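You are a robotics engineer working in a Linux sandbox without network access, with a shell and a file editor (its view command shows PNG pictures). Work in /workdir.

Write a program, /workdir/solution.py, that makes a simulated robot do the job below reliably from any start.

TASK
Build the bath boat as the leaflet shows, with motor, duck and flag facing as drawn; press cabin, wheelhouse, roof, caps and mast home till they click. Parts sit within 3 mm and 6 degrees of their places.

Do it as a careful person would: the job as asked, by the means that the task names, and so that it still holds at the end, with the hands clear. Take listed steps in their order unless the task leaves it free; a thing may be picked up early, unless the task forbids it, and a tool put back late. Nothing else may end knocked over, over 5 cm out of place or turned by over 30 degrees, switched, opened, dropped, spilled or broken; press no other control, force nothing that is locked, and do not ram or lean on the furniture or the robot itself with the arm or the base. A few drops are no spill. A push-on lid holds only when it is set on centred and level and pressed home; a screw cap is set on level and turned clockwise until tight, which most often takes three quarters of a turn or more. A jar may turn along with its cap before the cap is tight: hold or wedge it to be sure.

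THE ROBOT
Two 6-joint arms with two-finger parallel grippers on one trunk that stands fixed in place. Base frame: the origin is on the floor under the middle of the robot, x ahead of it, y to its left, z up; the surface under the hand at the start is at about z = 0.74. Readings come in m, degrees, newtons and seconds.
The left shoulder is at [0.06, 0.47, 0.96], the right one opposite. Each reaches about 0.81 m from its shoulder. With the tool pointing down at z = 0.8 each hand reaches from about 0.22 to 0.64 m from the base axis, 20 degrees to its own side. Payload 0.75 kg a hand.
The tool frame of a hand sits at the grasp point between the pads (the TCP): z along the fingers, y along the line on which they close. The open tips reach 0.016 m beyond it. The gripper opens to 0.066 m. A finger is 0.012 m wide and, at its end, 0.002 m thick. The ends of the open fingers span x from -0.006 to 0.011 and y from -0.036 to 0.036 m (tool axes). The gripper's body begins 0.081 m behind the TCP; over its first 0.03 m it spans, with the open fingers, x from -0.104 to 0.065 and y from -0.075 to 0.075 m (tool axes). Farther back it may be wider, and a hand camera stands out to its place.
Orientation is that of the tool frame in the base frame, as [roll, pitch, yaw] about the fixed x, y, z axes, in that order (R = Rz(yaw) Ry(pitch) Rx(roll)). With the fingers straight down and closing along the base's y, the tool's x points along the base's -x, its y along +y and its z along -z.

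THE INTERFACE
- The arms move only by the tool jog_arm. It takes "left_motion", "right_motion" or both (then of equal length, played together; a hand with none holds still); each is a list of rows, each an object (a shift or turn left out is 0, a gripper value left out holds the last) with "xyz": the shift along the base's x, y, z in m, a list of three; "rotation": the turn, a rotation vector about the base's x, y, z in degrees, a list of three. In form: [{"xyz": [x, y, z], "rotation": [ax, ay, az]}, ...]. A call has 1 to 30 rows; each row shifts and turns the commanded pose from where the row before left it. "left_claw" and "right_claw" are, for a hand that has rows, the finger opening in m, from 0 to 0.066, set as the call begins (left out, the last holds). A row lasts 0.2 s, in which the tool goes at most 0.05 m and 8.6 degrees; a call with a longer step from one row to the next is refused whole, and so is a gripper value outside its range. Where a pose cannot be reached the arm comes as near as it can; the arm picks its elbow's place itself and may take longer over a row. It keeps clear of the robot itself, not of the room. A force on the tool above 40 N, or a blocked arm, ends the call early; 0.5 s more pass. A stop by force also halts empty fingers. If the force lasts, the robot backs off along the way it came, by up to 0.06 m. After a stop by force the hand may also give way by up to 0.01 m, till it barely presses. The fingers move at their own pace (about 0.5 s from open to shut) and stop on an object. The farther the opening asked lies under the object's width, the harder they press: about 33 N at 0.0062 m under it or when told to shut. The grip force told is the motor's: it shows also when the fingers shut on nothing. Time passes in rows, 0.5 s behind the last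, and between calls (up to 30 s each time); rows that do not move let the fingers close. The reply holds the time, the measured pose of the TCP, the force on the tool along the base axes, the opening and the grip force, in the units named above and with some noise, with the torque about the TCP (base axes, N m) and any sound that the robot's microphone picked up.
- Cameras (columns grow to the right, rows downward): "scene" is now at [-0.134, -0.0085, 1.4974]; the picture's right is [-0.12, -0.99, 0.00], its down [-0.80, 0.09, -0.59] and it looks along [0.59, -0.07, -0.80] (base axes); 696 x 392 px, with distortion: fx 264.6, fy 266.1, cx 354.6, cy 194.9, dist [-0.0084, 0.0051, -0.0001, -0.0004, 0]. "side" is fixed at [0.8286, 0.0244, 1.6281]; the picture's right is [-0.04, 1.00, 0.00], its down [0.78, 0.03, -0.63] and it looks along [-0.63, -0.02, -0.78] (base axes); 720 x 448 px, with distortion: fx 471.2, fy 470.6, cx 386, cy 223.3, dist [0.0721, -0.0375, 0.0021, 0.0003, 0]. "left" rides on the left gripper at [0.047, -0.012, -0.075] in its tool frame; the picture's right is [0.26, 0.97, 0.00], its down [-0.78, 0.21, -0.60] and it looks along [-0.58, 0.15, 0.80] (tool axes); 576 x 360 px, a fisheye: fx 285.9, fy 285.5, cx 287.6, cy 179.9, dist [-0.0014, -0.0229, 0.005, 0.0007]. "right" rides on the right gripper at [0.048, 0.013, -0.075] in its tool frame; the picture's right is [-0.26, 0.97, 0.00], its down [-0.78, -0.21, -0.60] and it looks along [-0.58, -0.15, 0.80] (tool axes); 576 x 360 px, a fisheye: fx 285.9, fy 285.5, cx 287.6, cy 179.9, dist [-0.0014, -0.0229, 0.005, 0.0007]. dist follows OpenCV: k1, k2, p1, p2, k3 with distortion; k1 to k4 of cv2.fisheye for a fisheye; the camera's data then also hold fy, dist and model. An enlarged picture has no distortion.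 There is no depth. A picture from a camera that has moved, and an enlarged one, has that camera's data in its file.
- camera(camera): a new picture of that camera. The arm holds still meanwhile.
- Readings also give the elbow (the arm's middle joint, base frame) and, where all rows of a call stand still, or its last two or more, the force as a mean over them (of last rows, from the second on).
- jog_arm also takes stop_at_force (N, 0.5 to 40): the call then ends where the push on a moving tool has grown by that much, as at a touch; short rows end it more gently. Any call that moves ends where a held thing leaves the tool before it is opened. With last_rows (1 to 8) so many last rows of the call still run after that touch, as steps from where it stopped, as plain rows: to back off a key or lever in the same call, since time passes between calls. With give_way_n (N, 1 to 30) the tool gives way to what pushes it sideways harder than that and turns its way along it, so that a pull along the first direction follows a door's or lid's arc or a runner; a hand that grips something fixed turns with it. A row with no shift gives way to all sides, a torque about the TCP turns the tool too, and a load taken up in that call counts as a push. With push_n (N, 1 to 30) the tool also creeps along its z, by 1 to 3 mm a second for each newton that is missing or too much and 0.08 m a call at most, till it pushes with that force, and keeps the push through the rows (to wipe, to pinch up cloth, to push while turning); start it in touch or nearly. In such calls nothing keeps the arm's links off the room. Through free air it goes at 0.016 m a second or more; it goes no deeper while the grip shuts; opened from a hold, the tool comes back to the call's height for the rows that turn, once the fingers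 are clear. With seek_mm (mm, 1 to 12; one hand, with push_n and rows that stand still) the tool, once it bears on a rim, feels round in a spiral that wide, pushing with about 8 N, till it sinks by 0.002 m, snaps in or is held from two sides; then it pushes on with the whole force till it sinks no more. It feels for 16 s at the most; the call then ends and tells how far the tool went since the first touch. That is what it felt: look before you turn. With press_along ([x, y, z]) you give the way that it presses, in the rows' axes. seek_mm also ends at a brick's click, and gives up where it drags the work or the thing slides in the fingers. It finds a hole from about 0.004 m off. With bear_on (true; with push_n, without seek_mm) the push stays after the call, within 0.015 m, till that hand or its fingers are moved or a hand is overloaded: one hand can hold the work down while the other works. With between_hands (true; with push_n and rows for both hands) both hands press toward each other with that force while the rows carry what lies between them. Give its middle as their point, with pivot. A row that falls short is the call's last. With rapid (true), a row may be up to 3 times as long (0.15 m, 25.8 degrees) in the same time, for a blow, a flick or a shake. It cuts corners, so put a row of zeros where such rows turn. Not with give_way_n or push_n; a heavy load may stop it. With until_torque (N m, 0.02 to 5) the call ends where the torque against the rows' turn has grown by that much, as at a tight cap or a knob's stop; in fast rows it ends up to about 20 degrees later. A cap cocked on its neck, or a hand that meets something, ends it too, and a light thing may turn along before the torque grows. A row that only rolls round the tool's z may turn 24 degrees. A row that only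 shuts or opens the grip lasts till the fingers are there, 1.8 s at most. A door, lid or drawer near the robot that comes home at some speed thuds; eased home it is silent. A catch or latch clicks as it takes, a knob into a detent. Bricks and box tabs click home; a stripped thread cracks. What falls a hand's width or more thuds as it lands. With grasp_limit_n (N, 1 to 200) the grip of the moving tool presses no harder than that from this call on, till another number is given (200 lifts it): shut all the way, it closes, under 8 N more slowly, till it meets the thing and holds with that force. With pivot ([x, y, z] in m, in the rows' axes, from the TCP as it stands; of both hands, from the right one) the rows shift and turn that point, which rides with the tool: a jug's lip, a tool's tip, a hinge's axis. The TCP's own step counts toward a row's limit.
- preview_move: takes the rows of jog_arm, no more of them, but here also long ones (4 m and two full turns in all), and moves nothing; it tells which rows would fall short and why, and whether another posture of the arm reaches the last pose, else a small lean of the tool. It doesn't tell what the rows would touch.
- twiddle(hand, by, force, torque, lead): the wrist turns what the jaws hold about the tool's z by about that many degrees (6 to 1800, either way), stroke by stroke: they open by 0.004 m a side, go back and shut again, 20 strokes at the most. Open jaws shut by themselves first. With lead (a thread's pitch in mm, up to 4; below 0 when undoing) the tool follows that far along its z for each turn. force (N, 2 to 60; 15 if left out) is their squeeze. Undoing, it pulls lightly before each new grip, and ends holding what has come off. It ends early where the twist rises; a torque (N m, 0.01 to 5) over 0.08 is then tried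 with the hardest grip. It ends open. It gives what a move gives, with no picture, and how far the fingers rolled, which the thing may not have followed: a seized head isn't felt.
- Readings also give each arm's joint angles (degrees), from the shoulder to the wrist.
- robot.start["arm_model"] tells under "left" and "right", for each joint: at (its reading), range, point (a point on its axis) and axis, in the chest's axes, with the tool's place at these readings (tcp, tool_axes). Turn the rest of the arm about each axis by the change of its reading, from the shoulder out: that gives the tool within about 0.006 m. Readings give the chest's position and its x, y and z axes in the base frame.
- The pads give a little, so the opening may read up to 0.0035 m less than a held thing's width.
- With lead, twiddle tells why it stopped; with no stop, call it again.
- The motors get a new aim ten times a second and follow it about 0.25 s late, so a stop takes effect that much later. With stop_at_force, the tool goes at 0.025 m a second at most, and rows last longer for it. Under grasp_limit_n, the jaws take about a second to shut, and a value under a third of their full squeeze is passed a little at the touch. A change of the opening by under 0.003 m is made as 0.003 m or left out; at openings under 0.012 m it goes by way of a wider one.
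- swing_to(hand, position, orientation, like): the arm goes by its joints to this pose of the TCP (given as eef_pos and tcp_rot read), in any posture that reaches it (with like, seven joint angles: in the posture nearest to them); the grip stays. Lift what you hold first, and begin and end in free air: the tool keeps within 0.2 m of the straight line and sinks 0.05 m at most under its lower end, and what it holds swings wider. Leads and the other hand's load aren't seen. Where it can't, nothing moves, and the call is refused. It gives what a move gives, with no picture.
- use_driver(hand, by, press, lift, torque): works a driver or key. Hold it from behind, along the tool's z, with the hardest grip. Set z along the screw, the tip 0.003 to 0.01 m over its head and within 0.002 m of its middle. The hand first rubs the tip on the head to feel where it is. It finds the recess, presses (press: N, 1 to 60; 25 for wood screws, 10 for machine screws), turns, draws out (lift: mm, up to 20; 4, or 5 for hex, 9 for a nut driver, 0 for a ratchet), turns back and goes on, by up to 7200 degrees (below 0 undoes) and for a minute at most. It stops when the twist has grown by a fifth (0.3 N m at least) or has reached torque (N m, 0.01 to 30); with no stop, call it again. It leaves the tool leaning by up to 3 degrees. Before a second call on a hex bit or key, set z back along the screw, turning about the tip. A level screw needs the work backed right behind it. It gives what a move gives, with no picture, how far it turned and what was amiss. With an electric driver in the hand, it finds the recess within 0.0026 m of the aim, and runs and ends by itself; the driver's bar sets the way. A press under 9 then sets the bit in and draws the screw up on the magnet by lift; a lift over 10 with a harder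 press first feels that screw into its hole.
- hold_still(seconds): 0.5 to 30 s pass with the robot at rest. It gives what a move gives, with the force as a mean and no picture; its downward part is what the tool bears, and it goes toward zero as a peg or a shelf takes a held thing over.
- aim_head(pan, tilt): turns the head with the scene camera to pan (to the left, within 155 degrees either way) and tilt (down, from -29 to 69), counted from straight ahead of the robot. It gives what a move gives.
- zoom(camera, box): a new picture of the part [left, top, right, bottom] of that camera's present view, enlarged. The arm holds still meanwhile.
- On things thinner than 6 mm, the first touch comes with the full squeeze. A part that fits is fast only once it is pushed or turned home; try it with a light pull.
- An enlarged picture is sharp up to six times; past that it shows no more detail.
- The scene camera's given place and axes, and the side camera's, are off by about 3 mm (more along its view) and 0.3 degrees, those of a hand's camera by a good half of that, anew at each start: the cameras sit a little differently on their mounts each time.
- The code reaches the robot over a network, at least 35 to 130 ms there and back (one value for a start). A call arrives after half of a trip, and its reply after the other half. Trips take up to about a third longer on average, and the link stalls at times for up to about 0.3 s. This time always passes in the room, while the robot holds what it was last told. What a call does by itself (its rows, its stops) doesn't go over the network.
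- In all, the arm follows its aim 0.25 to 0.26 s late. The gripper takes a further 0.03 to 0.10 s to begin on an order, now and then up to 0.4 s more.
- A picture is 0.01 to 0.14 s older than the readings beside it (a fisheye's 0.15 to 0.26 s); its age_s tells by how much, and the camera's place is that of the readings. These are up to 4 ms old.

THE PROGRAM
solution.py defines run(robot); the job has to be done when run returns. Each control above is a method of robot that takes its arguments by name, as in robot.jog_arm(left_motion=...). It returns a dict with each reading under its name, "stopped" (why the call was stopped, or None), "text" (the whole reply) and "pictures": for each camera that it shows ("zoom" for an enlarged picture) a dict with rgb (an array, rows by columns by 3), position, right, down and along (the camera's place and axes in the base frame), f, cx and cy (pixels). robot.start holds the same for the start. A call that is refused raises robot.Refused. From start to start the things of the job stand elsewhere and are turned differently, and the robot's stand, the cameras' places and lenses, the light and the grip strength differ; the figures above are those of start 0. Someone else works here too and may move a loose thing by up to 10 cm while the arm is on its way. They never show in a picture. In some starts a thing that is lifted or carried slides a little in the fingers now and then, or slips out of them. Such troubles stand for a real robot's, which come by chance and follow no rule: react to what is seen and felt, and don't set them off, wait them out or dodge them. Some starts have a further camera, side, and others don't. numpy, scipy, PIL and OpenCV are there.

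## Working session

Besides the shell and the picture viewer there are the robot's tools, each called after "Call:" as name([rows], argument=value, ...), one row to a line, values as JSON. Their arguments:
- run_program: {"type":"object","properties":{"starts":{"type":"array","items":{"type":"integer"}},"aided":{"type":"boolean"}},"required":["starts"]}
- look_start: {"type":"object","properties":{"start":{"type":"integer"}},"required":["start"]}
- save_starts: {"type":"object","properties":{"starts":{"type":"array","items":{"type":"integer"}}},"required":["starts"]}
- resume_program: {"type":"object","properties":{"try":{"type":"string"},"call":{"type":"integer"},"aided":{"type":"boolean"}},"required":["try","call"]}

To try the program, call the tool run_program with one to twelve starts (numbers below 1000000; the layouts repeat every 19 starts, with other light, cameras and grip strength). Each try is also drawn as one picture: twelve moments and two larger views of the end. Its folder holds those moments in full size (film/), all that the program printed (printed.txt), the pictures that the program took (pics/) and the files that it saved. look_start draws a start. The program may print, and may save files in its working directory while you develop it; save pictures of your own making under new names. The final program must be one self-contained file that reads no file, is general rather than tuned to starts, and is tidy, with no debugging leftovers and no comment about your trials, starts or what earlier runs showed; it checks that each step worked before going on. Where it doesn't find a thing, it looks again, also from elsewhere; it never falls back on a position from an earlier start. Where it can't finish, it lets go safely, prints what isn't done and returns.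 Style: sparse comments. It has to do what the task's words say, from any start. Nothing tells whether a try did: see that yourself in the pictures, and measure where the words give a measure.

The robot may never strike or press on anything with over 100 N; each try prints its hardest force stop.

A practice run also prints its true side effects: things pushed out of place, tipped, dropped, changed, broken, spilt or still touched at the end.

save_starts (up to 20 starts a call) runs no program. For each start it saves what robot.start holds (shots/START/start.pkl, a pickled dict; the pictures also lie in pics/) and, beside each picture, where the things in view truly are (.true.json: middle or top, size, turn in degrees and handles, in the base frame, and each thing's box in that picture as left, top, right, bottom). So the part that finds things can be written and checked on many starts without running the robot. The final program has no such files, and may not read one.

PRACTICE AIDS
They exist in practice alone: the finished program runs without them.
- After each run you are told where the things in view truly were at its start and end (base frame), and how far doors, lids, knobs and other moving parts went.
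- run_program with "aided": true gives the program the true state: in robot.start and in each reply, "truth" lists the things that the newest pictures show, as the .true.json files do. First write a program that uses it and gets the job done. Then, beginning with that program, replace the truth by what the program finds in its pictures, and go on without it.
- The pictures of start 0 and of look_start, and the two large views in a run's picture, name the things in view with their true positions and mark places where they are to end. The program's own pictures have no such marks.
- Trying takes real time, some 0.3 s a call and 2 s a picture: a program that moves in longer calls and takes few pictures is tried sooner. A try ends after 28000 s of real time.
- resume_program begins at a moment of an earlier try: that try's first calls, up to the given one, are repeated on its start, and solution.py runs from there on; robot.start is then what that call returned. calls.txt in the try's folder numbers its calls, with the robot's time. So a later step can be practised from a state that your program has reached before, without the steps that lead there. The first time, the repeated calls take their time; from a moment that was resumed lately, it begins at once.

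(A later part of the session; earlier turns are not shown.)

```bash
cd /workdir && cat src/p_job.py
```

```text
# ---------------------------------------------------------------- building

SLANT = 0.2
PECKS = [np.zeros(3)] * 2 + [r * MM * rz(a * DEG)[:, 0] for r, turn in ((0.9, 0), (1.7, 45))
                             for a in np.add((0, 180, 90, 270), turn)]


class Placing:
    """A held part on its way to a pose on the table or, riding with the mate, to a seat."""

    def __init__(self, part, move, seat=None, mate=None):
        self.part, self.move, self.arm, self.seat, self.mate = part, move, move.arm, seat, mate
        self.entry, self.clear = (seat.entry, seat.clear) if seat else (0.0, 0.0)
        self.local = inv(mate.T) @ move.goal if mate else move.goal
        shape, up = part.shape, self.local[2, :3]
        self.lead = shape.middle + up * ((shape.convex - shape.middle) @ up).min() * (part.kind is not WHEEL)
        self.aside = np.zeros(3)

    @property
    def goal(self):
        return self.mate.T @ self.local if self.mate else self.local

    @property
    def offset(self):
        return apply(self.part.T, self.lead) - apply(self.goal, self.lead)

    @property
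    def height(self):
        return self.offset[2]

    @property
    def tilt(self):
        return angle(self.part.T[2, :3], self.goal[2, :3])

    @property
    def point(self):
        return apply(self.part.local, self.lead)

    def aim(self, height):
        """The way down slants inward while there is room, so that shoulder and elbow never have to turn back."""
        slant = SLANT * np.clip(height - self.clear - 0.002, 0, 0.03) * self.arm.outward(self.goal)
        return shifted(self.goal, self.aside + slant + height * EZ) @ inv(self.part.local), self.point


class Builder(Bench):
    def __init__(self, robot):
        super().__init__(robot)
        self.move = self.hold = self.moored = None
        self.shunned, self.side_of_view, self.retakes = [], 0.0, 0

    def the(self, kind):
        return next(t for t in self.things if t.kind is kind)

    def misfit(self, part, seat):
        """Shift and turn from the nearest right place to a part, in the mate's axes."""
        here = inv(self.the(seat.mate).T) @ part.T
        goal = min((seat.local @ fit for fit in part.kind.fits), key=lambda T: norm(gap(T, here)[3:]))
        turn = gap(goal, here)[3:]
        if len(part.kind.fits) >= 24:
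            turn = rotvec(align(goal[:3, 2], here[:3, 2]))
        return np.r_[middle(part.shape, here) - middle(part.shape, goal), turn]

    def stops(self, part, seat, relief, all_ways):
        kind, now = part.kind, levelled(part.kind, -part.T[2, :3])
        downs = [] if kind is MAST else [kind.rests[0]]
        if abs(now[2]) < 0.5:
            downs.append(now)
        if all_ways:
            downs += [levelled(kind, down) for down in kind.rests[1:]]
        spots = free_spots(self.arms, relief, self.inside, min(kind.shape.radius, 0.05), 2 if all_ways else 4)
        stops = [resting(kind.shape, down, a * DEG, spot) for spot in spots for a in range(0, 360, 30) for down in downs]
        if kind is MAST:
            stops += [self.the(seat.mate).T @ seat.local @ pose(R=rz(a * DEG)) for a in range(15, 360, 15)]
        return stops

    def next_move(self, part, seat):
        relief = self.relief(part)
        goals = [self.the(seat.mate).T @ seat.local @ fit for fit in part.kind.fits]
        best = None
        for effort in range(1 if self.sits(part, seat) else 3 if self.hold else 4):
            relief.care = 0.5 if effort == 3 else 1.0
            stops = self.stops(part, seat, relief, effort > 1) if effort else ()
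            best = plan(self.arms, part.kind, part.T, goals, relief, stops, seat.entry, True, 0.0, self.hold, self.shunned)
            if best and (effort or best.cost < EXTRA_MOVE + 0.5):
                break
        return best

    def way_in(self, part, move, relief):
        """The direction from which the open fingers can reach a grasp."""
        T = part.T @ move.grasp
        ways = [unit(EZ - T[:3, 1] * T[2, 1]), -T[:3, 2]]
        play = (move.opening - move.width) / 2

        def bumps(way):
            poses = np.array([shifted(T, way * d) for d in (0.006, 0.014, 0.024, 0.036)])
            room = room_cost(relief, move.arm.side, poses, np.full(4, move.width), np.full(4, play))
            return np.isinf(room).sum() + sum(not Grasps.clear(part.kind, inv(part.T) @ P, move.width, play) for P in poses)

        return min(ways, key=bumps)

    def standoff(self, part, move, way):
        """How far back from a grasp the fingertips are still clear of the part."""
        up = (part.T @ move.grasp)[:3, :3].T @ way
        P = apply(inv(move.grasp), surface(part.shape, 2.5)) - [PINCH, 0, 0.016]
        beside = (np.abs(np.abs(P[:, 1]) - move.width / 2) < 0.003) & (np.abs(P @ np.cross(up, EY)) < 0.012)
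        return np.clip((P[beside] @ up).max(initial=0) + 0.001, 0.014, 0.04)

    def over(self, arm, T, relief, width, least):
        """The pose raised until the hand, opened so wide, is clear of all things."""
        clearance = relief.clearance(placed(T[None], arm.points(width)), 8)[0][0]
        return shifted(T, EZ * max(least, 0.012 - clearance))

    def check(self, arm, thing):
        """Looks at a thing; one that was never recognised from close by is searched for once more."""
        seen = thing in self.look(arm, thing)
        if not (seen or thing.sure or thing.parent or thing.wrong):
            self.lose(thing)
        if not thing.known:
            raise Trouble(f"the {thing.name} is not where it was")

    def revisit(self, thing):
        """Looks at a thing afresh from close by, each time from another side."""
        self.side_of_view += 2.4
        views = [(*self.vantage(arm, thing.middle, 0.18, self.side_of_view), arm) for arm in self.arms]
        T, cost, arm = min(views, key=lambda view: view[1])
        if np.isinf(cost):
            return self.lose(thing)
        self.fly(arm, T)
        thing.loosen(doubts(2, 2, 4, 4))
        thing.sure = thing.rested = False
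        self.check(arm, thing)

    def pick(self, part, move):
        """Takes hold of a part, unless it turns out to lie otherwise than planned for."""
        arm, planned = move.arm, part.T
        way = self.way_in(part, move, self.relief(part))
        near = self.standoff(part, move, way)

        def grasp(back):
            return shifted(part.T @ move.grasp, back * (way + 0.0014 / near * arm.outward(part.T)))

        def as_planned():
            self.check(arm, part)
            return norm(middle(part.shape, planned) - part.middle) < 0.005 and norm(gap(planned, part.T)[3:]) < 8 * DEG

        self.fly(arm, self.over(arm, grasp(near + 0.021), self.relief(), WIDE, 0.005), 0.015)
        if arm.width < WIDE - 0.002:
            arm.grip(WIDE)
        if not part.parent and part is not self.hull:
            part.loosen(doubts(1, 2, 3, 3))
            part.rested = False
        if not as_planned():
            return False
        planned = part.T
        arm.steer(grasp(near + 0.018), move.pinch)
        arm.grip(move.opening)
        arm.steer(grasp(near + 0.008), move.pinch)
        if not as_planned():
            return False
        arm.reach(grasp(near), move.pinch, (0.6, 2, 1.2), 3)
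        for back in np.linspace(near, 0.005, math.ceil(near / 0.015) + 1)[1:]:
            if not arm.landed:
                arm.steer(grasp(back), move.pinch, 0.005)
        if not arm.landed:
            arm.steer(grasp(0.0), move.pinch, 0.003, slack=(0.5, 0.35, 1.2))
        if not arm.landed:
            arm.reach(grasp(0.0), move.pinch, (0.8, 0.6, 1.5), 2)
        if arm.miss(grasp(0.0), move.pinch, arm.tool.q)[0][2] > -0.0035:
            arm.grip(0)
        if not -0.0045 < arm.width - move.width < 0.002:
            self.shunned.append(move)
            arm.grip(move.opening)
            arm.steer(shifted(arm.tool.T, way * 0.035))
            part.loosen(doubts(3, 1, 5, 10))
            self.uneasy = part.missed = True
            raise Trouble(f"the fingers missed the {part.name}")
        self.grasped(part, move)
        return True

    def grasped(self, part, move):
        """Takes in that the closed fingers have centred the part and squared it up."""
        arm = move.arm
        part.hand_over(arm.tool)
        part.loosen(np.diag(np.square([0.6 * MM, 2 * MM, 0.6 * MM, 4 * DEG, 2 * DEG, 4 * DEG])))
        centre, axis = apply(move.grasp, move.pinch), move.grasp[:3, 1]
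        if part.kind.rolls and abs(axis[2]) < 0.5:
            axis = unit(part.local[1, :3] * [1, 1, 0])
            centre = centre * [0, 0, 1]
        H = np.zeros((3, len(self.belief.P)))
        H[:, part.slot] = np.vstack([lever(apply(part.local, centre) - apply(part.local, part.pivot))[1], np.eye(6)[[3, 5]]])
        turn = rotvec(align(part.local[:3, :3] @ axis, EY))
        self.belief.observe(H, np.r_[-apply(part.local, centre)[1], turn[[0, 2]]], [0.3 * MM, DEG, DEG])
        arm.held, self.hold = part, move
        part.rested = part.built = part.doubted = part.missed = False

    def lift(self, arm, height):
        start = arm.tool.T
        for up in np.linspace(0.006, height, math.ceil(height / 0.025) + 1):
            arm.steer(shifted(start, up * EZ), pace=0.004 if up < 0.01 else 0.008, slack=(0.5, 1.5, 1.5))

    def inspect(self, arm, part, mate=None):
        """Looks at a part and at all that bears its mate."""
        bearers = [t for t in self.things if mate and (t is mate or (t.kind in (HULL, DECK) and mate.rides_on(t)))]
        self.look(arm, part, *bearers)
        if mate and not self.hull.known:
            raise Trouble("the boat has moved")

    def watch(self, placing):
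        part, move = placing.part, placing.move
        part.loosen(doubts(0.4, 0.4, 1, 1))
        self.inspect(move.arm, part, placing.mate)
        slid = gap(move.grasp, inv(part.local))
        if norm(apply(part.local @ move.grasp, move.pinch) - move.pinch) > 0.005 or norm(slid[3:]) > 10 * DEG:
            raise Trouble(f"the {part.name} has slid in the fingers")
        if part.doubted and placing.seat and len(self.shunned) < 3:
            self.shunned.append(move)
            raise Trouble(f"the {part.name} hangs askew in the fingers")

    def approach(self, placing):
        arm, entry = placing.arm, placing.entry
        self.fly(arm, placing.aim(max(entry + 0.03, placing.clear + 0.012))[0], 0.015)
        for stages in ((), (0.021, 0.014), (0.009, 0.005)) if placing.seat else ((), (0.02, 0.012)):
            for above in stages:
                arm.steer(*placing.aim(entry + above))
            self.watch(placing)
            if norm(placing.goal[:3, 3] - placing.move.goal[:3, 3]) > 0.012:
                raise Trouble("the boat has shifted")

    def set_down(self, part, move):
        placing = Placing(part, move)
        self.approach(placing)
        self.lower(placing, 0.0008)
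        self.release(placing)

    def insert(self, part, move, seat):
        """Brings the held part into its seat and, unless it is to be taken out again, pushes it home."""
        arm, placing = move.arm, Placing(part, move, seat, self.the(seat.mate))
        arm.clicked, clicks = False, seat.clicks and move.final
        if norm(placing.offset) > 0.005:
            self.approach(placing)
            self.engage(placing)
            self.lower(placing, 0.0008 if move.final else 0.003)
            self.dragged(placing)
        if move.final and (clicks or part.kind is DUCK or placing.height > 0.0018) and not arm.clicked:
            part.loosen(doubts(0.5, 0.5, 2, 1))
            self.watch(placing)
            if part.kind in (DUCK, MAST):
                self.face(placing)
            if part.kind is WHEELHOUSE and self.retakes < 2:
                self.mind_duck(placing)
            if norm(placing.offset[:2]) < 0.0025 and placing.tilt < 4 * DEG:
                self.push_home(placing, clicks)
            elif clicks or placing.height > 0.005:
                self.withdraw(placing, "is not square in its seat")
        if placing.height > (0.003 if clicks else 0.008 if part.kind is WHEEL else 0.006) and not arm.clicked:
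            self.withdraw(placing, "does not go in")
        self.release(placing)
        part.snapped = arm.clicked

    def face(self, placing):
        """Turns a part in its round seat until it points the right way."""
        for _ in range(3):
            turn = heading(inv(placing.part.T) @ placing.goal)
            if abs(turn) < 2 * DEG:
                return
            placing.arm.steer(placing.part.T @ pose(R=rz(turn)) @ inv(placing.part.local), placing.point, touching=True)
            self.jostled(placing.mate, 1.5)
            self.watch(placing)

    def mind_duck(self, placing):
        """The wheelhouse can brush the beak on its way down; then it comes off again, and the duck is set anew."""
        duck, view = self.the(DUCK), self.view
        view.T = placing.arm.camera.T
        others = in_line(view, duck.body, [t.body for t in self.hiding(placing.arm, [duck])])
        ahead = Fit(view, [(duck.shape, placing.mate.T @ DUCK_SEAT.local)], doubts(0.7, 0.3, 1, 0.01), others, 6).T
        evidence = beak_evidence(view, ahead, others)
        if evidence.max() > max(evidence[0] + 0.04, 0.12):
            duck.reset(ahead @ DUCK_TURNS[evidence.argmax()], doubts(0.6, 0.5, 1.5, 4), placing.mate)
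            duck.built, duck.facing = False, 0.0
            self.retakes += 1
            self.withdraw(placing, "has turned the duck")

    def withdraw(self, placing, why):
        self.shunned.append(placing.move)
        self.lift(placing.arm, max(0.01, placing.clear + 0.015 - placing.height))
        self.hull.loosen(doubts(2, 0, 0, 1))
        raise Trouble(f"the {placing.part.name} {why}")

    def engage(self, placing):
        """Dips the part into its seat; where it lands on the rim, it looks and tries again, later a little aside."""
        arm, entry, caught = placing.arm, placing.entry, placing.seat.caught

        def engaged():
            return placing.height < caught or arm.clicked

        for attempt, placing.aside in enumerate(PECKS):
            arm.steer(*placing.aim(entry + 0.0025))
            arm.reach(*placing.aim(entry + 0.0015), tries=3)
            arm.steer(*placing.aim(caught - 0.0017), 0.0025, True)
            for deeper in (0.003, 0.0055):
                if not engaged() and arm.force[2] < 9:
                    self.sink(placing, caught - deeper)
            for radius in (0.0015, 0.003) if self.may_shake(placing, attempt) else ():
                if not engaged():
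                    arm.shake(placing.point, radius)
                if not engaged():
                    self.sink(placing, caught - 0.003)
            if engaged():
                return
            arm.steer(*placing.aim(entry + 0.012), 0.004)
            arm.steer(*placing.aim(entry + 0.006))
            self.jostled(placing.mate, 0.7)
            placing.part.loosen(doubts(0.3, 0.3, 2, 0.5))
            self.watch(placing)
        self.withdraw(placing, "does not find its seat")

    def may_shake(self, placing, attempt):
        """Shaking helps a part in, but it may turn the duck on its peg."""
        return not self.the(DUCK).built or placing.mate is self.hull or attempt >= 6

    def sink(self, placing, height):
        placing.arm.steer(*placing.aim(height), 0.004, True, (0.7, 0.4, 0.8))

    def lower(self, placing, enough):
        """Goes down step by step, the harder the more it sticks, until the part is low enough or sinks no more."""
        arm, stalls, deeper = placing.arm, 0, 0.0
        while placing.height > enough and not (placing.seat and arm.clicked):
            before = placing.height
            height = before - 0.012 if before > 0.016 else 0.003 if before > 0.006 else enough - 0.0008
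            self.sink(placing, height - deeper)
            deeper = np.clip(deeper + 0.7 * (placing.height - height), 0, 0.007) if placing.seat else 0.0
            if before - placing.height < 0.001:
                stalls += 1
                if placing.height < 0.003 or stalls == (3 if placing.seat else 2):
                    return
                if placing.seat and not self.the(DUCK).built:
                    arm.shake(placing.point, 0.002)

    def jostled(self, mate, mm):
        self.hull.loosen(doubts(mm, 0, 0, 0.6 * mm))
        for deck in self.things:
            if deck.kind is DECK and deck.built:
                deck.loosen(doubts(0.5, 0, 0, 1.5 if mate.kind in (DECK, WHEELHOUSE) else 0.7))

    def dragged(self, placing):
        """The boat is light, so it follows a part that is in its seat."""
        offset = placing.offset * [1, 1, 0]
        self.hull.local = shifted(self.hull.local, offset)
        self.jostled(placing.mate, 1 + 0.6 * norm(offset) / MM)
        placing.aside = np.zeros(3)

    def push_home(self, placing, clicks):
        """Pushes harder step by step until the part has clicked or, if it has no click, is down."""
        arm = placing.arm
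        for force in (10, 16, 21, 26, 30, 32, 34, 34) if clicks else (8, 12, 16, 20, 24):
            if arm.clicked or (placing.height < 0.001 and not clicks):
                break
            arm.press(force)
        arm.press(3)
        self.dragged(placing)

    def release(self, placing):
        arm, part, move = placing.arm, placing.part, placing.move
        arm.grip(move.opening)
        arm.held = self.hold = None
        if placing.seat:
            spin = heading(inv(placing.goal) @ part.T) * part.kind.rolls
            rise = max(0.5, 0.7 * placing.height / MM)
            play = 2.0 if part.kind is WHEEL else 0.6
            part.reset(placing.goal @ pose(R=rz(spin)), doubts(play, rise, 1 + rise, 2.5), placing.mate)
        else:
            part.hand_over(None)
            part.loosen(doubts(1.5, 1 + abs(placing.height) / MM, 5, 3))
            self.rest(part)
        move.grasp = inv(part.T) @ arm.tool.T
        way = self.way_in(part, move, self.relief(part))
        start = arm.tool.T
        arm.steer(shifted(start, way * 0.008), move.pinch, 0.004, slack=(0.5, 1.5, 1.5))
        arm.steer(shifted(start, way * 0.03), move.pinch, slack=(0.5, 1.5, 1.5))
        clear = self.over(arm, arm.tool.T, self.relief(), WIDE, 0.0)
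        if clear[2, 3] > arm.tool.T[2, 3] + 0.006:
            arm.steer(clear, pace=0.015, slack=(1, 1.5, 1.5))
        arm.grip(WIDE)
        self.inspect(arm, part, placing.mate)

    def let_go(self):
        """Sets the held part down on a free spot, much as it hangs in the hand."""
        move = copy.copy(self.hold)
        arm, part = move.arm, move.arm.held
        down = -part.T[2, :3]
        if angle(levelled(part.kind, down), down) < 20 * DEG:
            down = levelled(part.kind, down)
        relief = self.relief()
        spots = free_spots([arm], relief, self.inside, min(part.shape.radius, 0.05))
        goals = np.array([part.T] + [resting(part.shape, down, a * DEG, spot) for spot in spots for a in range(0, 360, 30)])
        hands = goals @ inv(part.local)
        short = np.maximum(0.002 - relief.clearance(placed(hands, arm.points(move.opening)), 3)[0], 0)
        cost = posture_cost(arm.tool, hands) + 400 * short
        cost[0] = 100
        best = cost.argmin()
        move.goal, move.grasp = shifted(goals[best], max(0.0, short[best] - 0.002) * EZ), inv(part.local)
        self.set_down(part, move)

    def recover(self):
        """After trouble: a stopped hand goes up a little, and a part that has left the fingers counts as lost."""
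        for arm in self.arms:
            with contextlib.suppress(Trouble):
                if arm.stopped and not arm.parked:
                    self.uneasy = True
                    self.shunned += [self.move] if self.move else []
                    arm.follow([arm.tool.q])
                    arm.follow(arm.column(arm.tool.T, arm.tool.T[2, 3] + 0.02, 0, arm.tool.q), 0.006)
            if arm.held:
                with contextlib.suppress(Trouble):
                    arm.grip(0)
                if arm.width < max(self.hold.width - 0.006, 0.0012):
                    self.lose(arm.held)
                    arm.held.placed = False
                    arm.held = self.hold = None

    def tow(self, relief):
        """Slides the boat nearer by its mast socket or its stern. Tells whether there is a way to."""
        goals, gains = slides(self.hull.T, relief)
        self.move = move = goals and plan(self.arms, TOWED_HULL, self.hull.T, goals, self.relief(self.hull),
                                               goal_costs=-30 * gains, shunned=self.shunned)
        if move and self.pick(self.hull, move):
            start, way = move.arm.tool.T, (move.goal - self.hull.T)[:3, 3] * [1, 1, 0]
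            with contextlib.suppress(Trouble):
                for share in np.linspace(0, 1, int(norm(way) / 0.02) + 2)[1:]:
                    move.arm.steer(shifted(start, share * way + 0.001 * EZ), move.pinch, slack=(1, 0.5, 1))
            self.release(Placing(self.hull, move))
        return bool(move)

    def berth(self):
        """Brings the hull to where both arms can work on it; it is lifted only while it is empty."""
        for _ in range(8):
            try:
                self.locate(self.hull)
                load = [t for t in self.things if t.rides_on(self.hull)]
                relief = self.relief(self.hull, *load)
                parts = [(t.kind, t.T if t.placed else self.hull.T) for t in self.things]
                poses, costs, stay = berths(self.arms, self.hull.T, parts, relief, self.inside)
                if stay[0] and not self.hold:
                    break
                self.move = move = not load and plan(self.arms, HULL, self.hull.T, poses[~stay], relief,
                                                     goal_costs=costs[~stay], hold=self.hold, shunned=self.shunned)
                if move and (self.hold or self.pick(self.hull, move)):
                    self.lift(move.arm, 0.02)
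                    self.set_down(self.hull, move)
                    break
                if self.hold:
                    self.let_go()
                elif not move and not self.tow(relief):
                    break
            except Trouble:
                self.recover()
        self.moored = self.hull.middle

    def sits(self, part, seat):
        off = self.misfit(part, seat)
        return part.parent is self.the(seat.mate) and norm(off[:2]) < 0.0018 and abs(off[2]) < 0.003 and norm(off[3:]) < 4.5 * DEG

    def advance(self, part, seat):
        """One move of a part toward its seat. Tells whether it was the one that should bring it home."""
        if not self.hold and norm(self.hull.middle - self.moored) > 0.04:
            self.berth()
        self.locate(part, self.hull)
        move = None if self.hold and part.doubted else self.next_move(part, seat)
        if not move and self.hold:
            self.let_go()
            return False
        if not move:
            self.revisit(part)
            raise Trouble(f"no way to take the {part.name} to its place")
        self.move = move
        if not self.hold:
            seated, only_press = part.parent is not None, move.final and self.sits(part, seat)
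            if not self.pick(part, move):
                return False
            if not only_press:
                self.lift(move.arm, seat.clear + 0.012 if seated else 0.02)
        if norm((self.the(seat.mate).T @ seat.local)[:3, 3] - move.goal[:3, 3]) < 0.04:
            self.insert(part, move, seat)
        else:
            self.set_down(part, move)
        return move.final

    def install(self, seat):
        self.move, self.shunned, presses, reason = None, [], 0, "it does not sit right"
        for _ in range(10):
            part = min((t for t in self.things if t.kind is seat.kind and not t.built),
                       key=lambda t: (not t.parent, not t.known, norm(t.middle - self.hull.middle)))
            try:
                if seat.kind is WHEELHOUSE and not self.the(DUCK).built:
                    if self.hold:
                        self.let_go()
                    self.install(DUCK_SEAT)
                if self.advance(part, seat) and (part.snapped or self.sits(part, seat)):
                    presses += 1
                    if part.snapped or not seat.clicks or (presses > 1 and self.misfit(part, seat)[2] < 0.0008):
                        part.built = True
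                        return
                    reason = "it does not click"
            except Trouble as trouble:
                reason = str(trouble)
                self.recover()
        raise Trouble(f"the {seat.kind.name} is not in place ({reason})")

    def build(self):
        self.survey()
        self.caution = 0
        self.berth()
        for seat in STEPS:
            self.install(seat)

    def finish(self):
        """Leaves both hands empty and clear."""
        for _ in range(3):
            try:
                if self.hold:
                    self.let_go()
                for arm in self.arms:
                    self.park(arm)
                return
            except Trouble:
                self.recover()


def run(robot):
    builder = Builder(robot)
    try:
        builder.build()
    except Trouble as trouble:
        left = [thing.name for thing in builder.things[1:] if not thing.built]
        print(f"The boat is not finished: {trouble}. Not fitted: {', '.join(left)}.")
    builder.finish()
```

```bash
cd /workdir && cat src/n_arm.py hooks.py
```

```text
# ---------------------------------------------------------------- moving an arm

DOWN = np.diag([-1.0, 1, -1])
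WIDE = 0.066
PLAY = np.array([0.12, 0.4, 0.42, 0.1, 0.2, 0.14]) * DEG
PLAY_PER_REACH = np.array([0, 1.6, 0, 0, 0, 0]) * DEG
STIFFNESS = np.array([120, 240, 240, 80, 80, 30])
STILL = {"xyz": [0, 0, 0]}


class Trouble(Exception):
    pass


class Finger:
    def __init__(self, arm, side):
        self.arm, self.side, self.jacobian = arm, side, arm.tool.jacobian

    @property
    def body(self):
        return FINGERS[self.side], self.arm.tool.T @ pose(self.side * self.arm.width / 2 * EY)


class Arm:
    """Drives one arm by its joints, allowing for their sag and for the play that friction gives them."""

    def __init__(self, robot, belief, name):
        start = robot.start
        self.robot, self.name, self.side = robot, name, 1 if name == "left" else -1
        self.kin = Kinematics(start["arm_model"][name], start["chest position"])
        self.tool = Tool(belief, self.kin)
        self.fingers = [Finger(self, side) for side in (1, -1)]
        self.housing = housing_points(self.side)
        self.held, self.parked, self.clicked, self.landed = None, False, False, False
        self.read(start)
        self.take_stock()
        self.mount = inv(self.reading) @ camera_pose(start["pictures"][name])
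        self.camera = Frame(belief, self.mount, doubts(2.5, 2.5, 0.25, 0.25), self.tool)

    def read(self, reply):
        told = {key.split("_", 1)[1]: value for key, value in reply.items() if key.startswith(self.name + "_")}
        self.reading = pose(told["eef_pos"], Rotation.from_euler("xyz", told["tcp_rot"], degrees=True).as_matrix())
        self.width, self.force = told["width"], np.array(told.get("mean force", told["contact_force"]))
        for sound in re.findall(r"\b(snap|click|pop)\b", reply["text"]):
            self.clicked = sound != "pop"
        self.stopped = reply.get("stopped") or ("out of reach" if "out of reach" in reply["text"] else None)
        self.match(self.reading, np.radians(np.delete(told["joint angles"], 2)) * self.kin.signs)

    def match(self, T, q):
        """Sharpens the rounded joint readings by the tool's read pose."""
        weights = 1 / np.repeat([0.05 * MM, 0.05 * DEG], 3)
        for _ in range(2):
            J = weights[:, None] * self.kin.jacobian(q)
            q = q + np.linalg.solve(J.T @ J + np.eye(6) / (0.5 * DEG) ** 2, J.T @ (weights * gap(self.kin.forward(q), T)))
        self.tool.read(q)

    def take_stock(self):
        self.command, self.order = self.reading, self.tool.q
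        self.sag = np.zeros(6)

    def photo(self):
        return View(self.robot.zoom(camera=self.name, box=[108, 0, 468, 360])["pictures"]["zoom"], self.camera.T)

    def send(self, orders, **options):
        rows = []
        for order in orders:
            T = self.kin.forward(order)
            step = gap(self.command, T)
            n = int(max(norm(step[:3]) / 0.048, norm(step[3:]) / (8.4 * DEG))) + 1
            rows += [{"xyz": (step[:3] / n).tolist(), "rotation": np.degrees(step[3:] / n).tolist()}] * n
            self.command, self.order = T, order
        rows += [STILL] * (2 if rows else 3)
        for first in range(0, len(rows), 30):
            try:
                self.read(self.robot.jog_arm(**{self.name + "_motion": rows[first:first + 30]}, **options))
            except self.robot.Refused as refusal:
                self.stopped = str(refusal)
            if self.stopped:
                self.take_stock()
                raise Trouble(self.stopped)

    def grip(self, width):
        self.send([], **{self.name + "_claw": float(np.clip(width, 0, WIDE))})

    def play(self, q):
        """How far each joint trails its order; the shoulder's friction grows with its load."""
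        return PLAY + PLAY_PER_REACH * norm((self.kin.chain(q)[2][4] - self.kin.shoulder)[:2])

    @property
    def taken(self):
        """How much of each joint's play is taken up, from -1 to 1."""
        return np.clip((self.order - self.tool.q - self.sag) / self.play(self.tool.q), -1, 1)

    def follow(self, path, pace=0.04, touching=False):
        """Moves through these joint readings, and learns from where it ends unless it has landed on something."""
        path = np.array([self.tool.q, *path])
        poses = [self.kin.forward(q) for q in path]
        steps = np.array([gap(a, b) for a, b in zip(poses, poses[1:])])
        lengths = np.maximum(np.linalg.norm(steps[:, :3], axis=1) / pace,
                             np.linalg.norm(steps[:, 3:], axis=1) / (8 * DEG)) + 1e-9
        rows = np.arange(int(lengths.sum() + 2.6))
        speeds = np.minimum(np.minimum(rows, rows[::-1]) + 0.5, 2.0)
        marks = np.cumsum(speeds) / speeds.sum() * lengths.sum()
        track = np.column_stack([np.interp(marks, np.r_[0, np.cumsum(lengths)], column) for column in path.T])
        taken, orders = self.taken, []
        for last, q in zip([path[0], *track], track):
            before, taken = taken, np.where(np.abs(q - last) > 1e-8, np.sign(q - last), taken)
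            if not orders and np.abs(taken - before).max() > 0.5:
                orders.append(last + self.sag + taken * self.play(last))
            orders.append(q + self.sag + taken * self.play(q))
        self.parked = False
        self.send(orders)
        self.landed = self.reading[2, 3] > poses[-1][2, 3] + 0.001 and (touching or self.force[2] > 14)
        if not self.landed:
            driven, over = np.ptp(path, axis=0) > 0, self.tool.q - path[-1]
            trust = np.where(driven, 0.85, 0.5 * (over * taken > 0.2 * DEG))
            sag = self.order - self.tool.q - np.sign(taken) * self.play(self.tool.q)
            self.sag = np.clip(self.sag + trust * (sag - self.sag), -10 * DEG, 10 * DEG)

    def press(self, force):
        """Shifts the command so that the motors bear straight down with so many newtons."""
        T, axes, points = self.kin.chain(self.tool.q)
        torque = np.cross(axes, T[:3, 3] - points)[:, 2] * (self.force[2] - force)
        torque += 0.5 * np.cross(axes, points[4] - points)[:, :2] @ self.force[:2]
        self.send([self.order + share * torque / STIFFNESS for share in (0.4, 0.75, 1)])

    def shake(self, point, radius):
        """Circles a point of the tool with the waist and the wrist, while shoulder and elbow keep pushing."""
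        light = np.array([0.7, 0, 0, 1, 1, 0])
        J = self.miss(self.tool.T, point, self.tool.q)[1][:3] * light
        ways = light[:, None] * np.linalg.pinv(J, 0.15)[:, :2]
        turns = np.arange(17) * math.pi / 4
        swings = radius * (np.minimum(np.minimum(turns, turns[::-1]) / 2, 1) * [np.cos(turns), np.sin(turns)]).T @ ways.T
        centre = np.where(light > 0, self.tool.q + self.sag, self.order)
        self.send([*(centre + swings[1:] + np.sign(np.diff(swings, axis=0)) * PLAY), centre])

    def miss(self, goal, point, q):
        """How far a point of the tool is from where it should be, and how the joints change that."""
        T = self.tool.at(q)
        here = apply(T, point)
        J = lever(here - T[:3, 3]) @ block_diag(*[self.tool.parent.T[:3, :3]] * 2) @ self.kin.jacobian(q + self.tool.offsets)
        return np.r_[apply(goal, point) - here, gap(T, goal)[3:]], J

    def steer(self, goal, point=np.zeros(3), pace=0.008, touching=False, slack=(0.35, 0.7, 0.7)):
        """A short move toward a true pose; joints that would have to turn back for little gain stay still."""
        weights = 1 / np.array([slack[0] * MM] * 2 + [slack[1] * MM] + [slack[2] * DEG] * 3)
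        q = want = self.tool.q
        for _ in range(5):
            error, J = self.miss(goal, point, want)
            J = weights[:, None] * J
            want = want + np.linalg.solve(J.T @ J + np.eye(6) / (6 * DEG) ** 2, J.T @ (weights * error))
        options, taken = [], self.taken
        for used in map(np.array, itertools.product((True, False), repeat=6)):
            A, change = J[:, used], np.zeros(6)
            change[used] = (want - q)[used] + np.linalg.solve(
                A.T @ A + np.eye(used.sum()) / DEG ** 2, A.T @ J[:, ~used] @ (want - q)[~used])
            unsure = (0.015 * DEG + 0.15 * self.play(q) * np.abs(np.sign(change) - taken)) * used
            options.append((norm(J @ (q + change - want)) ** 2 + norm(J * unsure) ** 2, change))
        change = min(options, key=lambda option: option[0])[1]
        if change.any():
            self.follow([q + change], pace, touching)
        return change.any()

    def reach(self, goal, point=np.zeros(3), slack=(0.35, 1.5, 0.7), tries=4):
        for _ in range(tries):
            error = self.miss(goal, point, self.tool.q)[0]
            if (norm(error[:2]) < 1.3 * slack[0] * MM and abs(error[2]) < 1.3 * slack[1] * MM
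                    and norm(error[3:]) < 1.5 * slack[2] * DEG) or not self.steer(goal, point, slack=slack) or self.landed:
                break

    def outward(self, T):
        return unit((T[:3, 3] - self.kin.shoulder) * [1, 1, 0])

    def points(self, width=None):
        half = (self.width if width is None else width) / 2
        P = [P + out * half for P, out in (TIPS, SHANKS)] + [self.housing]
        return np.vstack(P + ([apply(self.held.local, surface(self.held.shape, 6))] if self.held else []))

    def column(self, T, height, pull, near):
        """Joint readings from a pose straight up to a height, drawn in by pull or as the reach demands."""
        path = []
        rise = max(0.0, height - T[2, 3])
        for up in np.linspace(0, rise, int(rise / 0.02) + 2):
            arm = T[:3, 3] + up * EZ - self.kin.hand * T[:3, 2] - self.kin.shoulder
            limit = max(0.97 * (self.kin.upper + self.kin.fore), norm(arm - up * EZ) - up)
            inward = max(norm(arm[:2]) - math.sqrt(limit ** 2 - arm[2] ** 2), min(pull, max(0, up - 0.03)))
            goal = inv(self.tool.parent.T) @ shifted(T, up * EZ - inward * unit(arm * [1, 1, 0]))
            near = self.kin.nearest(goal, near + self.tool.offsets) - self.tool.offsets
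            path.append(near)
        return path

    def route(self, goal, relief, margin, descent):
        """Up, across and down to a pose, no higher than the things on the way demand."""
        start, points, routes = self.tool.T, self.points(), []
        lowest = min(max(start[2, 3], goal[2, 3] + descent), min(start[2, 3], goal[2, 3]) + 0.1)
        for height, pull in itertools.product(lowest + np.arange(0, 0.25, 0.02), (0, 0.06)):
            up = self.column(start, height, pull, self.tool.q)
            down = self.column(goal, height, pull, self.tool.joints_for(goal))[::-1]
            across = np.linspace(up[-1], down[0], int(np.abs(down[0] - up[-1]) @ [30, 30, 20, 10, 10, 5]) + 2)
            P = placed(np.array([self.tool.at(q) for q in across]), points)
            fair, tight = (c.min() for c in relief.clearance(P, 15 + margin, 7))
            routes.append((min(tight, 0.02) - 0.001 * len(routes) ** 0.5, [up, across, down]))
            if fair > (14 + margin) * MM:
                return routes[-1][1]
        return max(routes, key=lambda route: route[0])[1]

    def fly(self, goal, relief, margin, descent=0.0):
        for leg in self.route(goal, relief, margin, descent):
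            if np.abs(leg[-1] - leg[0]).max() > 0.3 * DEG:
                self.follow(leg[1:])


# ---- dev hooks
import pickle, time, traceback, os
from PIL import Image
np.set_printoptions(precision=2, suppress=True, linewidth=220)
LOG = open("log.txt", "w")
STATE = dict(n=0, calls=0, fits=[], reply=None)
def log(*a): print(f"[{STATE['calls']}]", *a, file=LOG, flush=True)
class Proxy:
    def __init__(s, robot): s._r = robot; s.start = robot.start; s.Refused = robot.Refused
    def __getattr__(s, name):
        f = getattr(s._r, name)
        def call(**k):
            STATE['calls'] += 1
            r = f(**k); STATE['reply'] = r
            if name == 'jog_arm':
                known = ('stops so far', 'time_s', 'left_', 'right_', 'chest', 'head pan', 'left joints', 'right joints')
                extra = [l for l in r['text'].split('\n') if not l.startswith(known)]
                if extra or r['stopped']: log('   TEXT', r['stopped'], extra)
            return r
        return call
def wrap_method(cls, name, after=None, before=None):
    old = getattr(cls, name)
    def new(self, *a, **k):
        if before: before(self, *a, **k)
        r = old(self, *a, **k)
        if after: after(self, r, *a, **k)
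        return r
    setattr(cls, name, new)
def mmdeg(d): return np.round(d[:3] / MM, 1).tolist(), np.round(d[3:] / DEG, 1).tolist()
def after_follow(s, r, path, pace=0.04, touching=False):
    e = gap(s.kin.forward(path[-1]), s.kin.forward(s.tool.q))
    log(f"  {s.name[0]} go p{np.round(s.tool.T[:3, 3], 4).tolist()} off", *mmdeg(e), 'F', np.round(s.force).astype(int).tolist(), f'w{s.width * 1000:.1f}',
        'T' * touching, 'q', np.round(s.tool.q / DEG).astype(int).tolist() if pace > .02 else ''.join('-0+'[int(round(t)) + 1] for t in s.taken))
wrap_method(Arm, 'follow', after_follow)
SENDS = []
def before_send(s, orders, **k): STATE['pre'] = (s.order, s.tool.q, s.sag, time.process_time())
def after_send(s, r, orders, **k): SENDS.append(dict(arm=s.name, call=STATE['calls'], pre=STATE['pre'], orders=np.array(orders), q=s.tool.q, force=s.force, t=STATE['reply']['time_s'], held=s.held and s.held.name, opts=k, want=STATE.pop('want', None)))
wrap_method(Arm, 'send', after_send, before_send)
wrap_method(Arm, 'follow', None, lambda s, path, pace=0.04, touching=False: STATE.update(want=(path[-1], touching, pace)))
wrap_method(Arm, 'grip', lambda s, r, w: log(f"  {s.name[0]} grip {w * 1000:.1f} -> {s.width * 1000:.1f} F", np.round(s.force).astype(int).tolist(), STATE['reply'][s.name + '_finger_force']))
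def after_track(s, fit, view, camera, group, hiding, beat=0):
    if fit is None: return
    name = getattr(group[0], 'name', 'fingers')
    STATE['fits'].append((name, fit, view.project(fit.outline.P)[0] if False else fit.outline.locate(fit.drawing.view)[1] * view.f / fit.drawing.view.f, group))
    log(f"    fit {name:12} {'ok ' if fit.taken else 'BAD'} e{fit.edges:.2f} p{fit.paint:.1f} n{fit.length} m{fit.change @ fit.prior @ fit.change:.0f}", *mmdeg(fit.change))
wrap_method(Bench, 'track', after_track)
def before_look(s, arm, *focus):
    STATE['fits'] = []; STATE['n'] += 1; log(f"  LOOK {STATE['n']} {arm.name[0]}", [t.name for t in focus])
    STATE['t0'] = time.process_time()
TRUE = {'hull': 'toy boat hull', 'motor': 'clockwork motor', 'ballast': 'ballast weight', 'paddle wheel': 'paddle wheel', 'cabin': 'boat cabin', 'deck': 'upper deck', 'duck': 'duck captain', 'wheelhouse': 'wheelhouse', 'roof': 'wheelhouse roof', 'funnel': 'boat funnel', 'cap': 'funnel cap', 'life ring': 'toy life ring', 'mast': 'flag mast'}
def after_look(s, seen, arm, *focus):
    view = s.view; view.T = arm.camera.T
    im = np.ascontiguousarray(view.rgb).copy()
    im = cv2.resize(im, None, fx=1.5, fy=1.5, interpolation=cv2.INTER_CUBIC)
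    taken = {id(g[0]): f.taken for _, f, _, g in STATE['fits']}
    items = [t for t in s.things if t.known and t is not s.arms[arm is s.arms[0]].held] + arm.fingers
    for t in items:
        if visible_share(view, [t.body], []) == 0: continue
        o = Drawing(view, [t.body] + in_line(view, t.body, [u.body for u in items if u is not t]), 1, 200).outline(120)
        col = {True: (0, 255, 0), False: (255, 0, 0), None: (0, 255, 255)}[taken.get(id(t))]
        for p in (view.project(o.P)[0] + .5) * 1.5 - .5:
            cv2.circle(im, (int(p[0] * 16), int(p[1] * 16)), 10, col, -1, cv2.LINE_AA, 4)
    cv2.putText(im, f"{STATE['n']} {arm.name} call {STATE['calls']}", (3, 16), 0, 0.6, (255, 255, 0), 2)
    Image.fromarray(im).save(f"look{STATE['n']:03d}.jpg", quality=88)
    pickle.dump(dict(T=view.T, f=view.f, centre=view.centre, arm=arm.name, width=arm.width, tool=arm.tool.T, q=arm.tool.q, call=STATE['calls'],
                     jpg=cv2.imencode('.png', view.rgb)[1], truth=STATE['reply'].get('truth'), held=arm.held and s.things.index(arm.held),
                     things=[(t.name, t.T, t.known, t.built) for t in s.things]), open(f"look{STATE['n']:03d}.pkl", 'wb'))
    tr = STATE['reply'].get('truth') or []
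    for t in set(focus) & set(seen):
        c = [u for u in tr if u['name'] == TRUE[t.name]]
        H = t.relative_to(arm.tool); sd = np.sqrt(np.diag(H @ s.belief.P @ H.T))
        u = min(c, key=lambda u: norm(u['centre'] - t.middle)) if c else None
        log(f"    = {t.name} at", np.round(t.middle, 4).tolist(), f"yaw {heading(t.T) / DEG:.1f} tilt {angle(t.T[:3, 2], EZ) / DEG:.1f} sd", *mmdeg(sd),
            *(['true', u['centre'], u['yaw'], u['tilt']] if u else []))
    if s.caution: log('    offsets', arm.tool.offsets / DEG, 'cam', *mmdeg(gap(arm.mount, arm.camera.local)), f"cpu {time.process_time() - STATE['t0']:.1f}")
wrap_method(Bench, 'look', after_look, before_look)
wrap_method(Bench, 'search', lambda s, r, view, t, *a: log('  search', t.name, t.known, np.round(t.middle, 3).tolist(), f"tilt {angle(t.T[:3, 2], EZ) / DEG:.0f}"))
wrap_method(Bench, 'weigh', lambda s, r, view, t, *a: log('  weigh', t.name, t.known, np.round(t.middle, 3).tolist(), f"tilt {angle(t.T[:3, 2], EZ) / DEG:.0f}"), lambda s, view, t, *a: log('  before', t.name, t.known, np.round(t.middle, 3).tolist()))
wrap_method(Bench, 'find_again', lambda s, r, view, arm, t, first: log('    find_again', t.name, bool(r and r.taken)))
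wrap_method(Bench, 'lose', None, lambda s, t: log('LOSE', t.name))
wrap_method(Bench, 'turn_to', None, lambda s, v, a, t, T: log('    turn_to', t.name, *mmdeg(gap(t.T, T))))
def after_overview(s, view, *a): Image.fromarray(view.rgb).save(f"over{STATE['calls']:04d}.jpg", quality=85)
wrap_method(Bench, 'overview', after_overview)
_trouble = Trouble.__init__
def trouble_init(s, *a): log('TROUBLE', *a); _trouble(s, *a)
Trouble.__init__ = trouble_init
def after_plan(s, m, part, seat):
    if not m: return log('NOPLAN', part.name)
    log(f"PLAN {part.name} {m.arm.name} final {m.final} cost {m.cost:.1f} lean {angle((part.T @ m.grasp)[:3, 2], -EZ) / DEG:.0f}->{angle((m.goal @ m.grasp)[:3, 2], -EZ) / DEG:.0f} w{m.width * 1000:.0f} goal", np.round(m.goal[:3, 3], 3).tolist(), 'hold' * bool(s.hold), f't {STATE["reply"]["time_s"] if "time_s" in STATE["reply"] else 0}')
if 'Builder' in globals():
    wrap_method(Builder, 'next_move', after_plan)
    wrap_method(Builder, 'pick', None, lambda s, p, m: log('PICK', p.name))
    wrap_method(Builder, 'insert', lambda s, r, p, *a: log('PUT done, snapped', p.snapped), lambda s, p, m, seat: log('PUT', p.name))
    wrap_method(Builder, 'set_down', None, lambda s, p, m: log('SETDOWN', p.name))
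    wrap_method(Builder, 'tow', lambda s, r, rel: log('TOW done', r), lambda s, rel: log('TOW', np.round(s.hull.middle, 3).tolist()))
    wrap_method(Builder, 'berth', lambda s, r: log('BERTH done', np.round(s.hull.middle, 3).tolist()), lambda s: log('BERTH'))
    wrap_method(Builder, 'let_go', None, lambda s: log('LETGO'))
    wrap_method(Builder, 'dragged', None, lambda s, pl: log('  DRAG', np.round(pl.offset / MM, 1).tolist()))
    wrap_method(Builder, 'sits', lambda s, r, p, seat: log('SITS', p.name, r, *mmdeg(s.misfit(p, seat))))
    wrap_method(Builder, 'install', lambda s, r, seat: STATE.setdefault('done', []).append(seat.kind.name))
    wrap_method(Placing, '__init__', lambda s, r, *a: STATE.update(placing=s))
    wrap_method(Builder, 'release', None, lambda s, pl: (log(f'  RELEASE at {pl.height * 1000:.1f}'), STATE.update(placing=None)))
    def hh(s): return f"h {STATE['placing'].height * 1000:.1f}" if STATE.get('placing') and s.held else ''
    def lateral(s): return mmdeg(np.r_[STATE['placing'].offset, s.miss(*STATE['placing'].aim(0), s.tool.q)[0][3:]])
    def after_steer(s, r, goal, point=np.zeros(3), *a, **k):
        if r: log('      miss', *mmdeg(s.miss(goal, point, s.tool.q)[0]), hh(s))
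    wrap_method(Arm, 'steer', after_steer)
    wrap_method(Arm, 'press', lambda s, r, f: log(f'  press {f}', np.round(s.force, 1).tolist(), hh(s), lateral(s), f'w{s.width * 1000:.1f}', 'CLICK' * s.clicked))
    wrap_method(Arm, 'shake', lambda s, r, p, f: log(f'  shake {f}', np.round(s.force).tolist(), hh(s), lateral(s), 'CLICK' * s.clicked))
    wrap_method(Builder, 'engage', lambda s, r, pl: log('  ENGAGED aside', pl.aside / MM), lambda s, pl: log(f'  ENGAGE entry {pl.entry * 1000:.1f}'))
    # checkpoints
    import io
    def singletons():
        d = {}
        for n, v in globals().items():
            if isinstance(v, (Kind, Shape, type)) : d[n] = v
            if isinstance(v, Kind): d[n + '.shape'] = v.shape
        for i, v in enumerate(BOARDS): d[f'B{i}'] = v; d[f'B{i}.shape'] = v.shape
        return d
    def save_state(s, name):
        ids = {id(v): n for n, v in singletons().items()}; ids[id(s.robot)] = 'robot'
        class P(pickle.Pickler):
            def persistent_id(self, o): return ids.get(id(o))
        view, s.view = getattr(s, 'view', None), None
        with open(name, 'wb') as f: P(f).dump((s, STATE['calls'], STATE['n'], STATE.get('step')))
        s.view = view
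    def load_state(name, robot):
        d = singletons(); d['robot'] = robot
        class U(pickle.Unpickler):
            def persistent_load(self, n): return d[n]
        s, STATE['calls'], STATE['n'], STATE['step'] = U(open(name, 'rb')).load()
        return s
    def before_install(s, seat):
        STATE['step'] = STEPS.index(seat); log(f"STEP {STATE['step']} {seat.kind.name} call {STATE['calls']}")
        try: save_state(s, f"ck{STATE['step']:02d}.pkl")
        except Exception as e: log('no checkpoint', repr(e))
    wrap_method(Builder, 'install', None, before_install)
    def after_held(s, r, arm, part, mate=None):
        if arm.held and STATE.get('placing'): log('    in hand', *mmdeg(gap(inv(s.hold.grasp), arm.held.local)), 'offset', np.round(STATE['placing'].offset / MM, 1).tolist(), f"tilt {STATE['placing'].tilt / DEG:.1f}")
    wrap_method(Builder, 'inspect', after_held)
for extra in globals().get('MORE_HOOKS', []): extra()
_run = run
def run(robot):
    t0 = time.time()
    try: _run(Proxy(robot))
    except Exception: log(traceback.format_exc()); print(traceback.format_exc()[-700:])
    pickle.dump(SENDS, open('sends.pkl', 'wb'))
    print(f"done {len(STATE.get('done', []))} calls {STATE['calls']} looks {STATE['n']} real {time.time() - t0:.0f}s cpu {time.process_time():.0f}s")
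```

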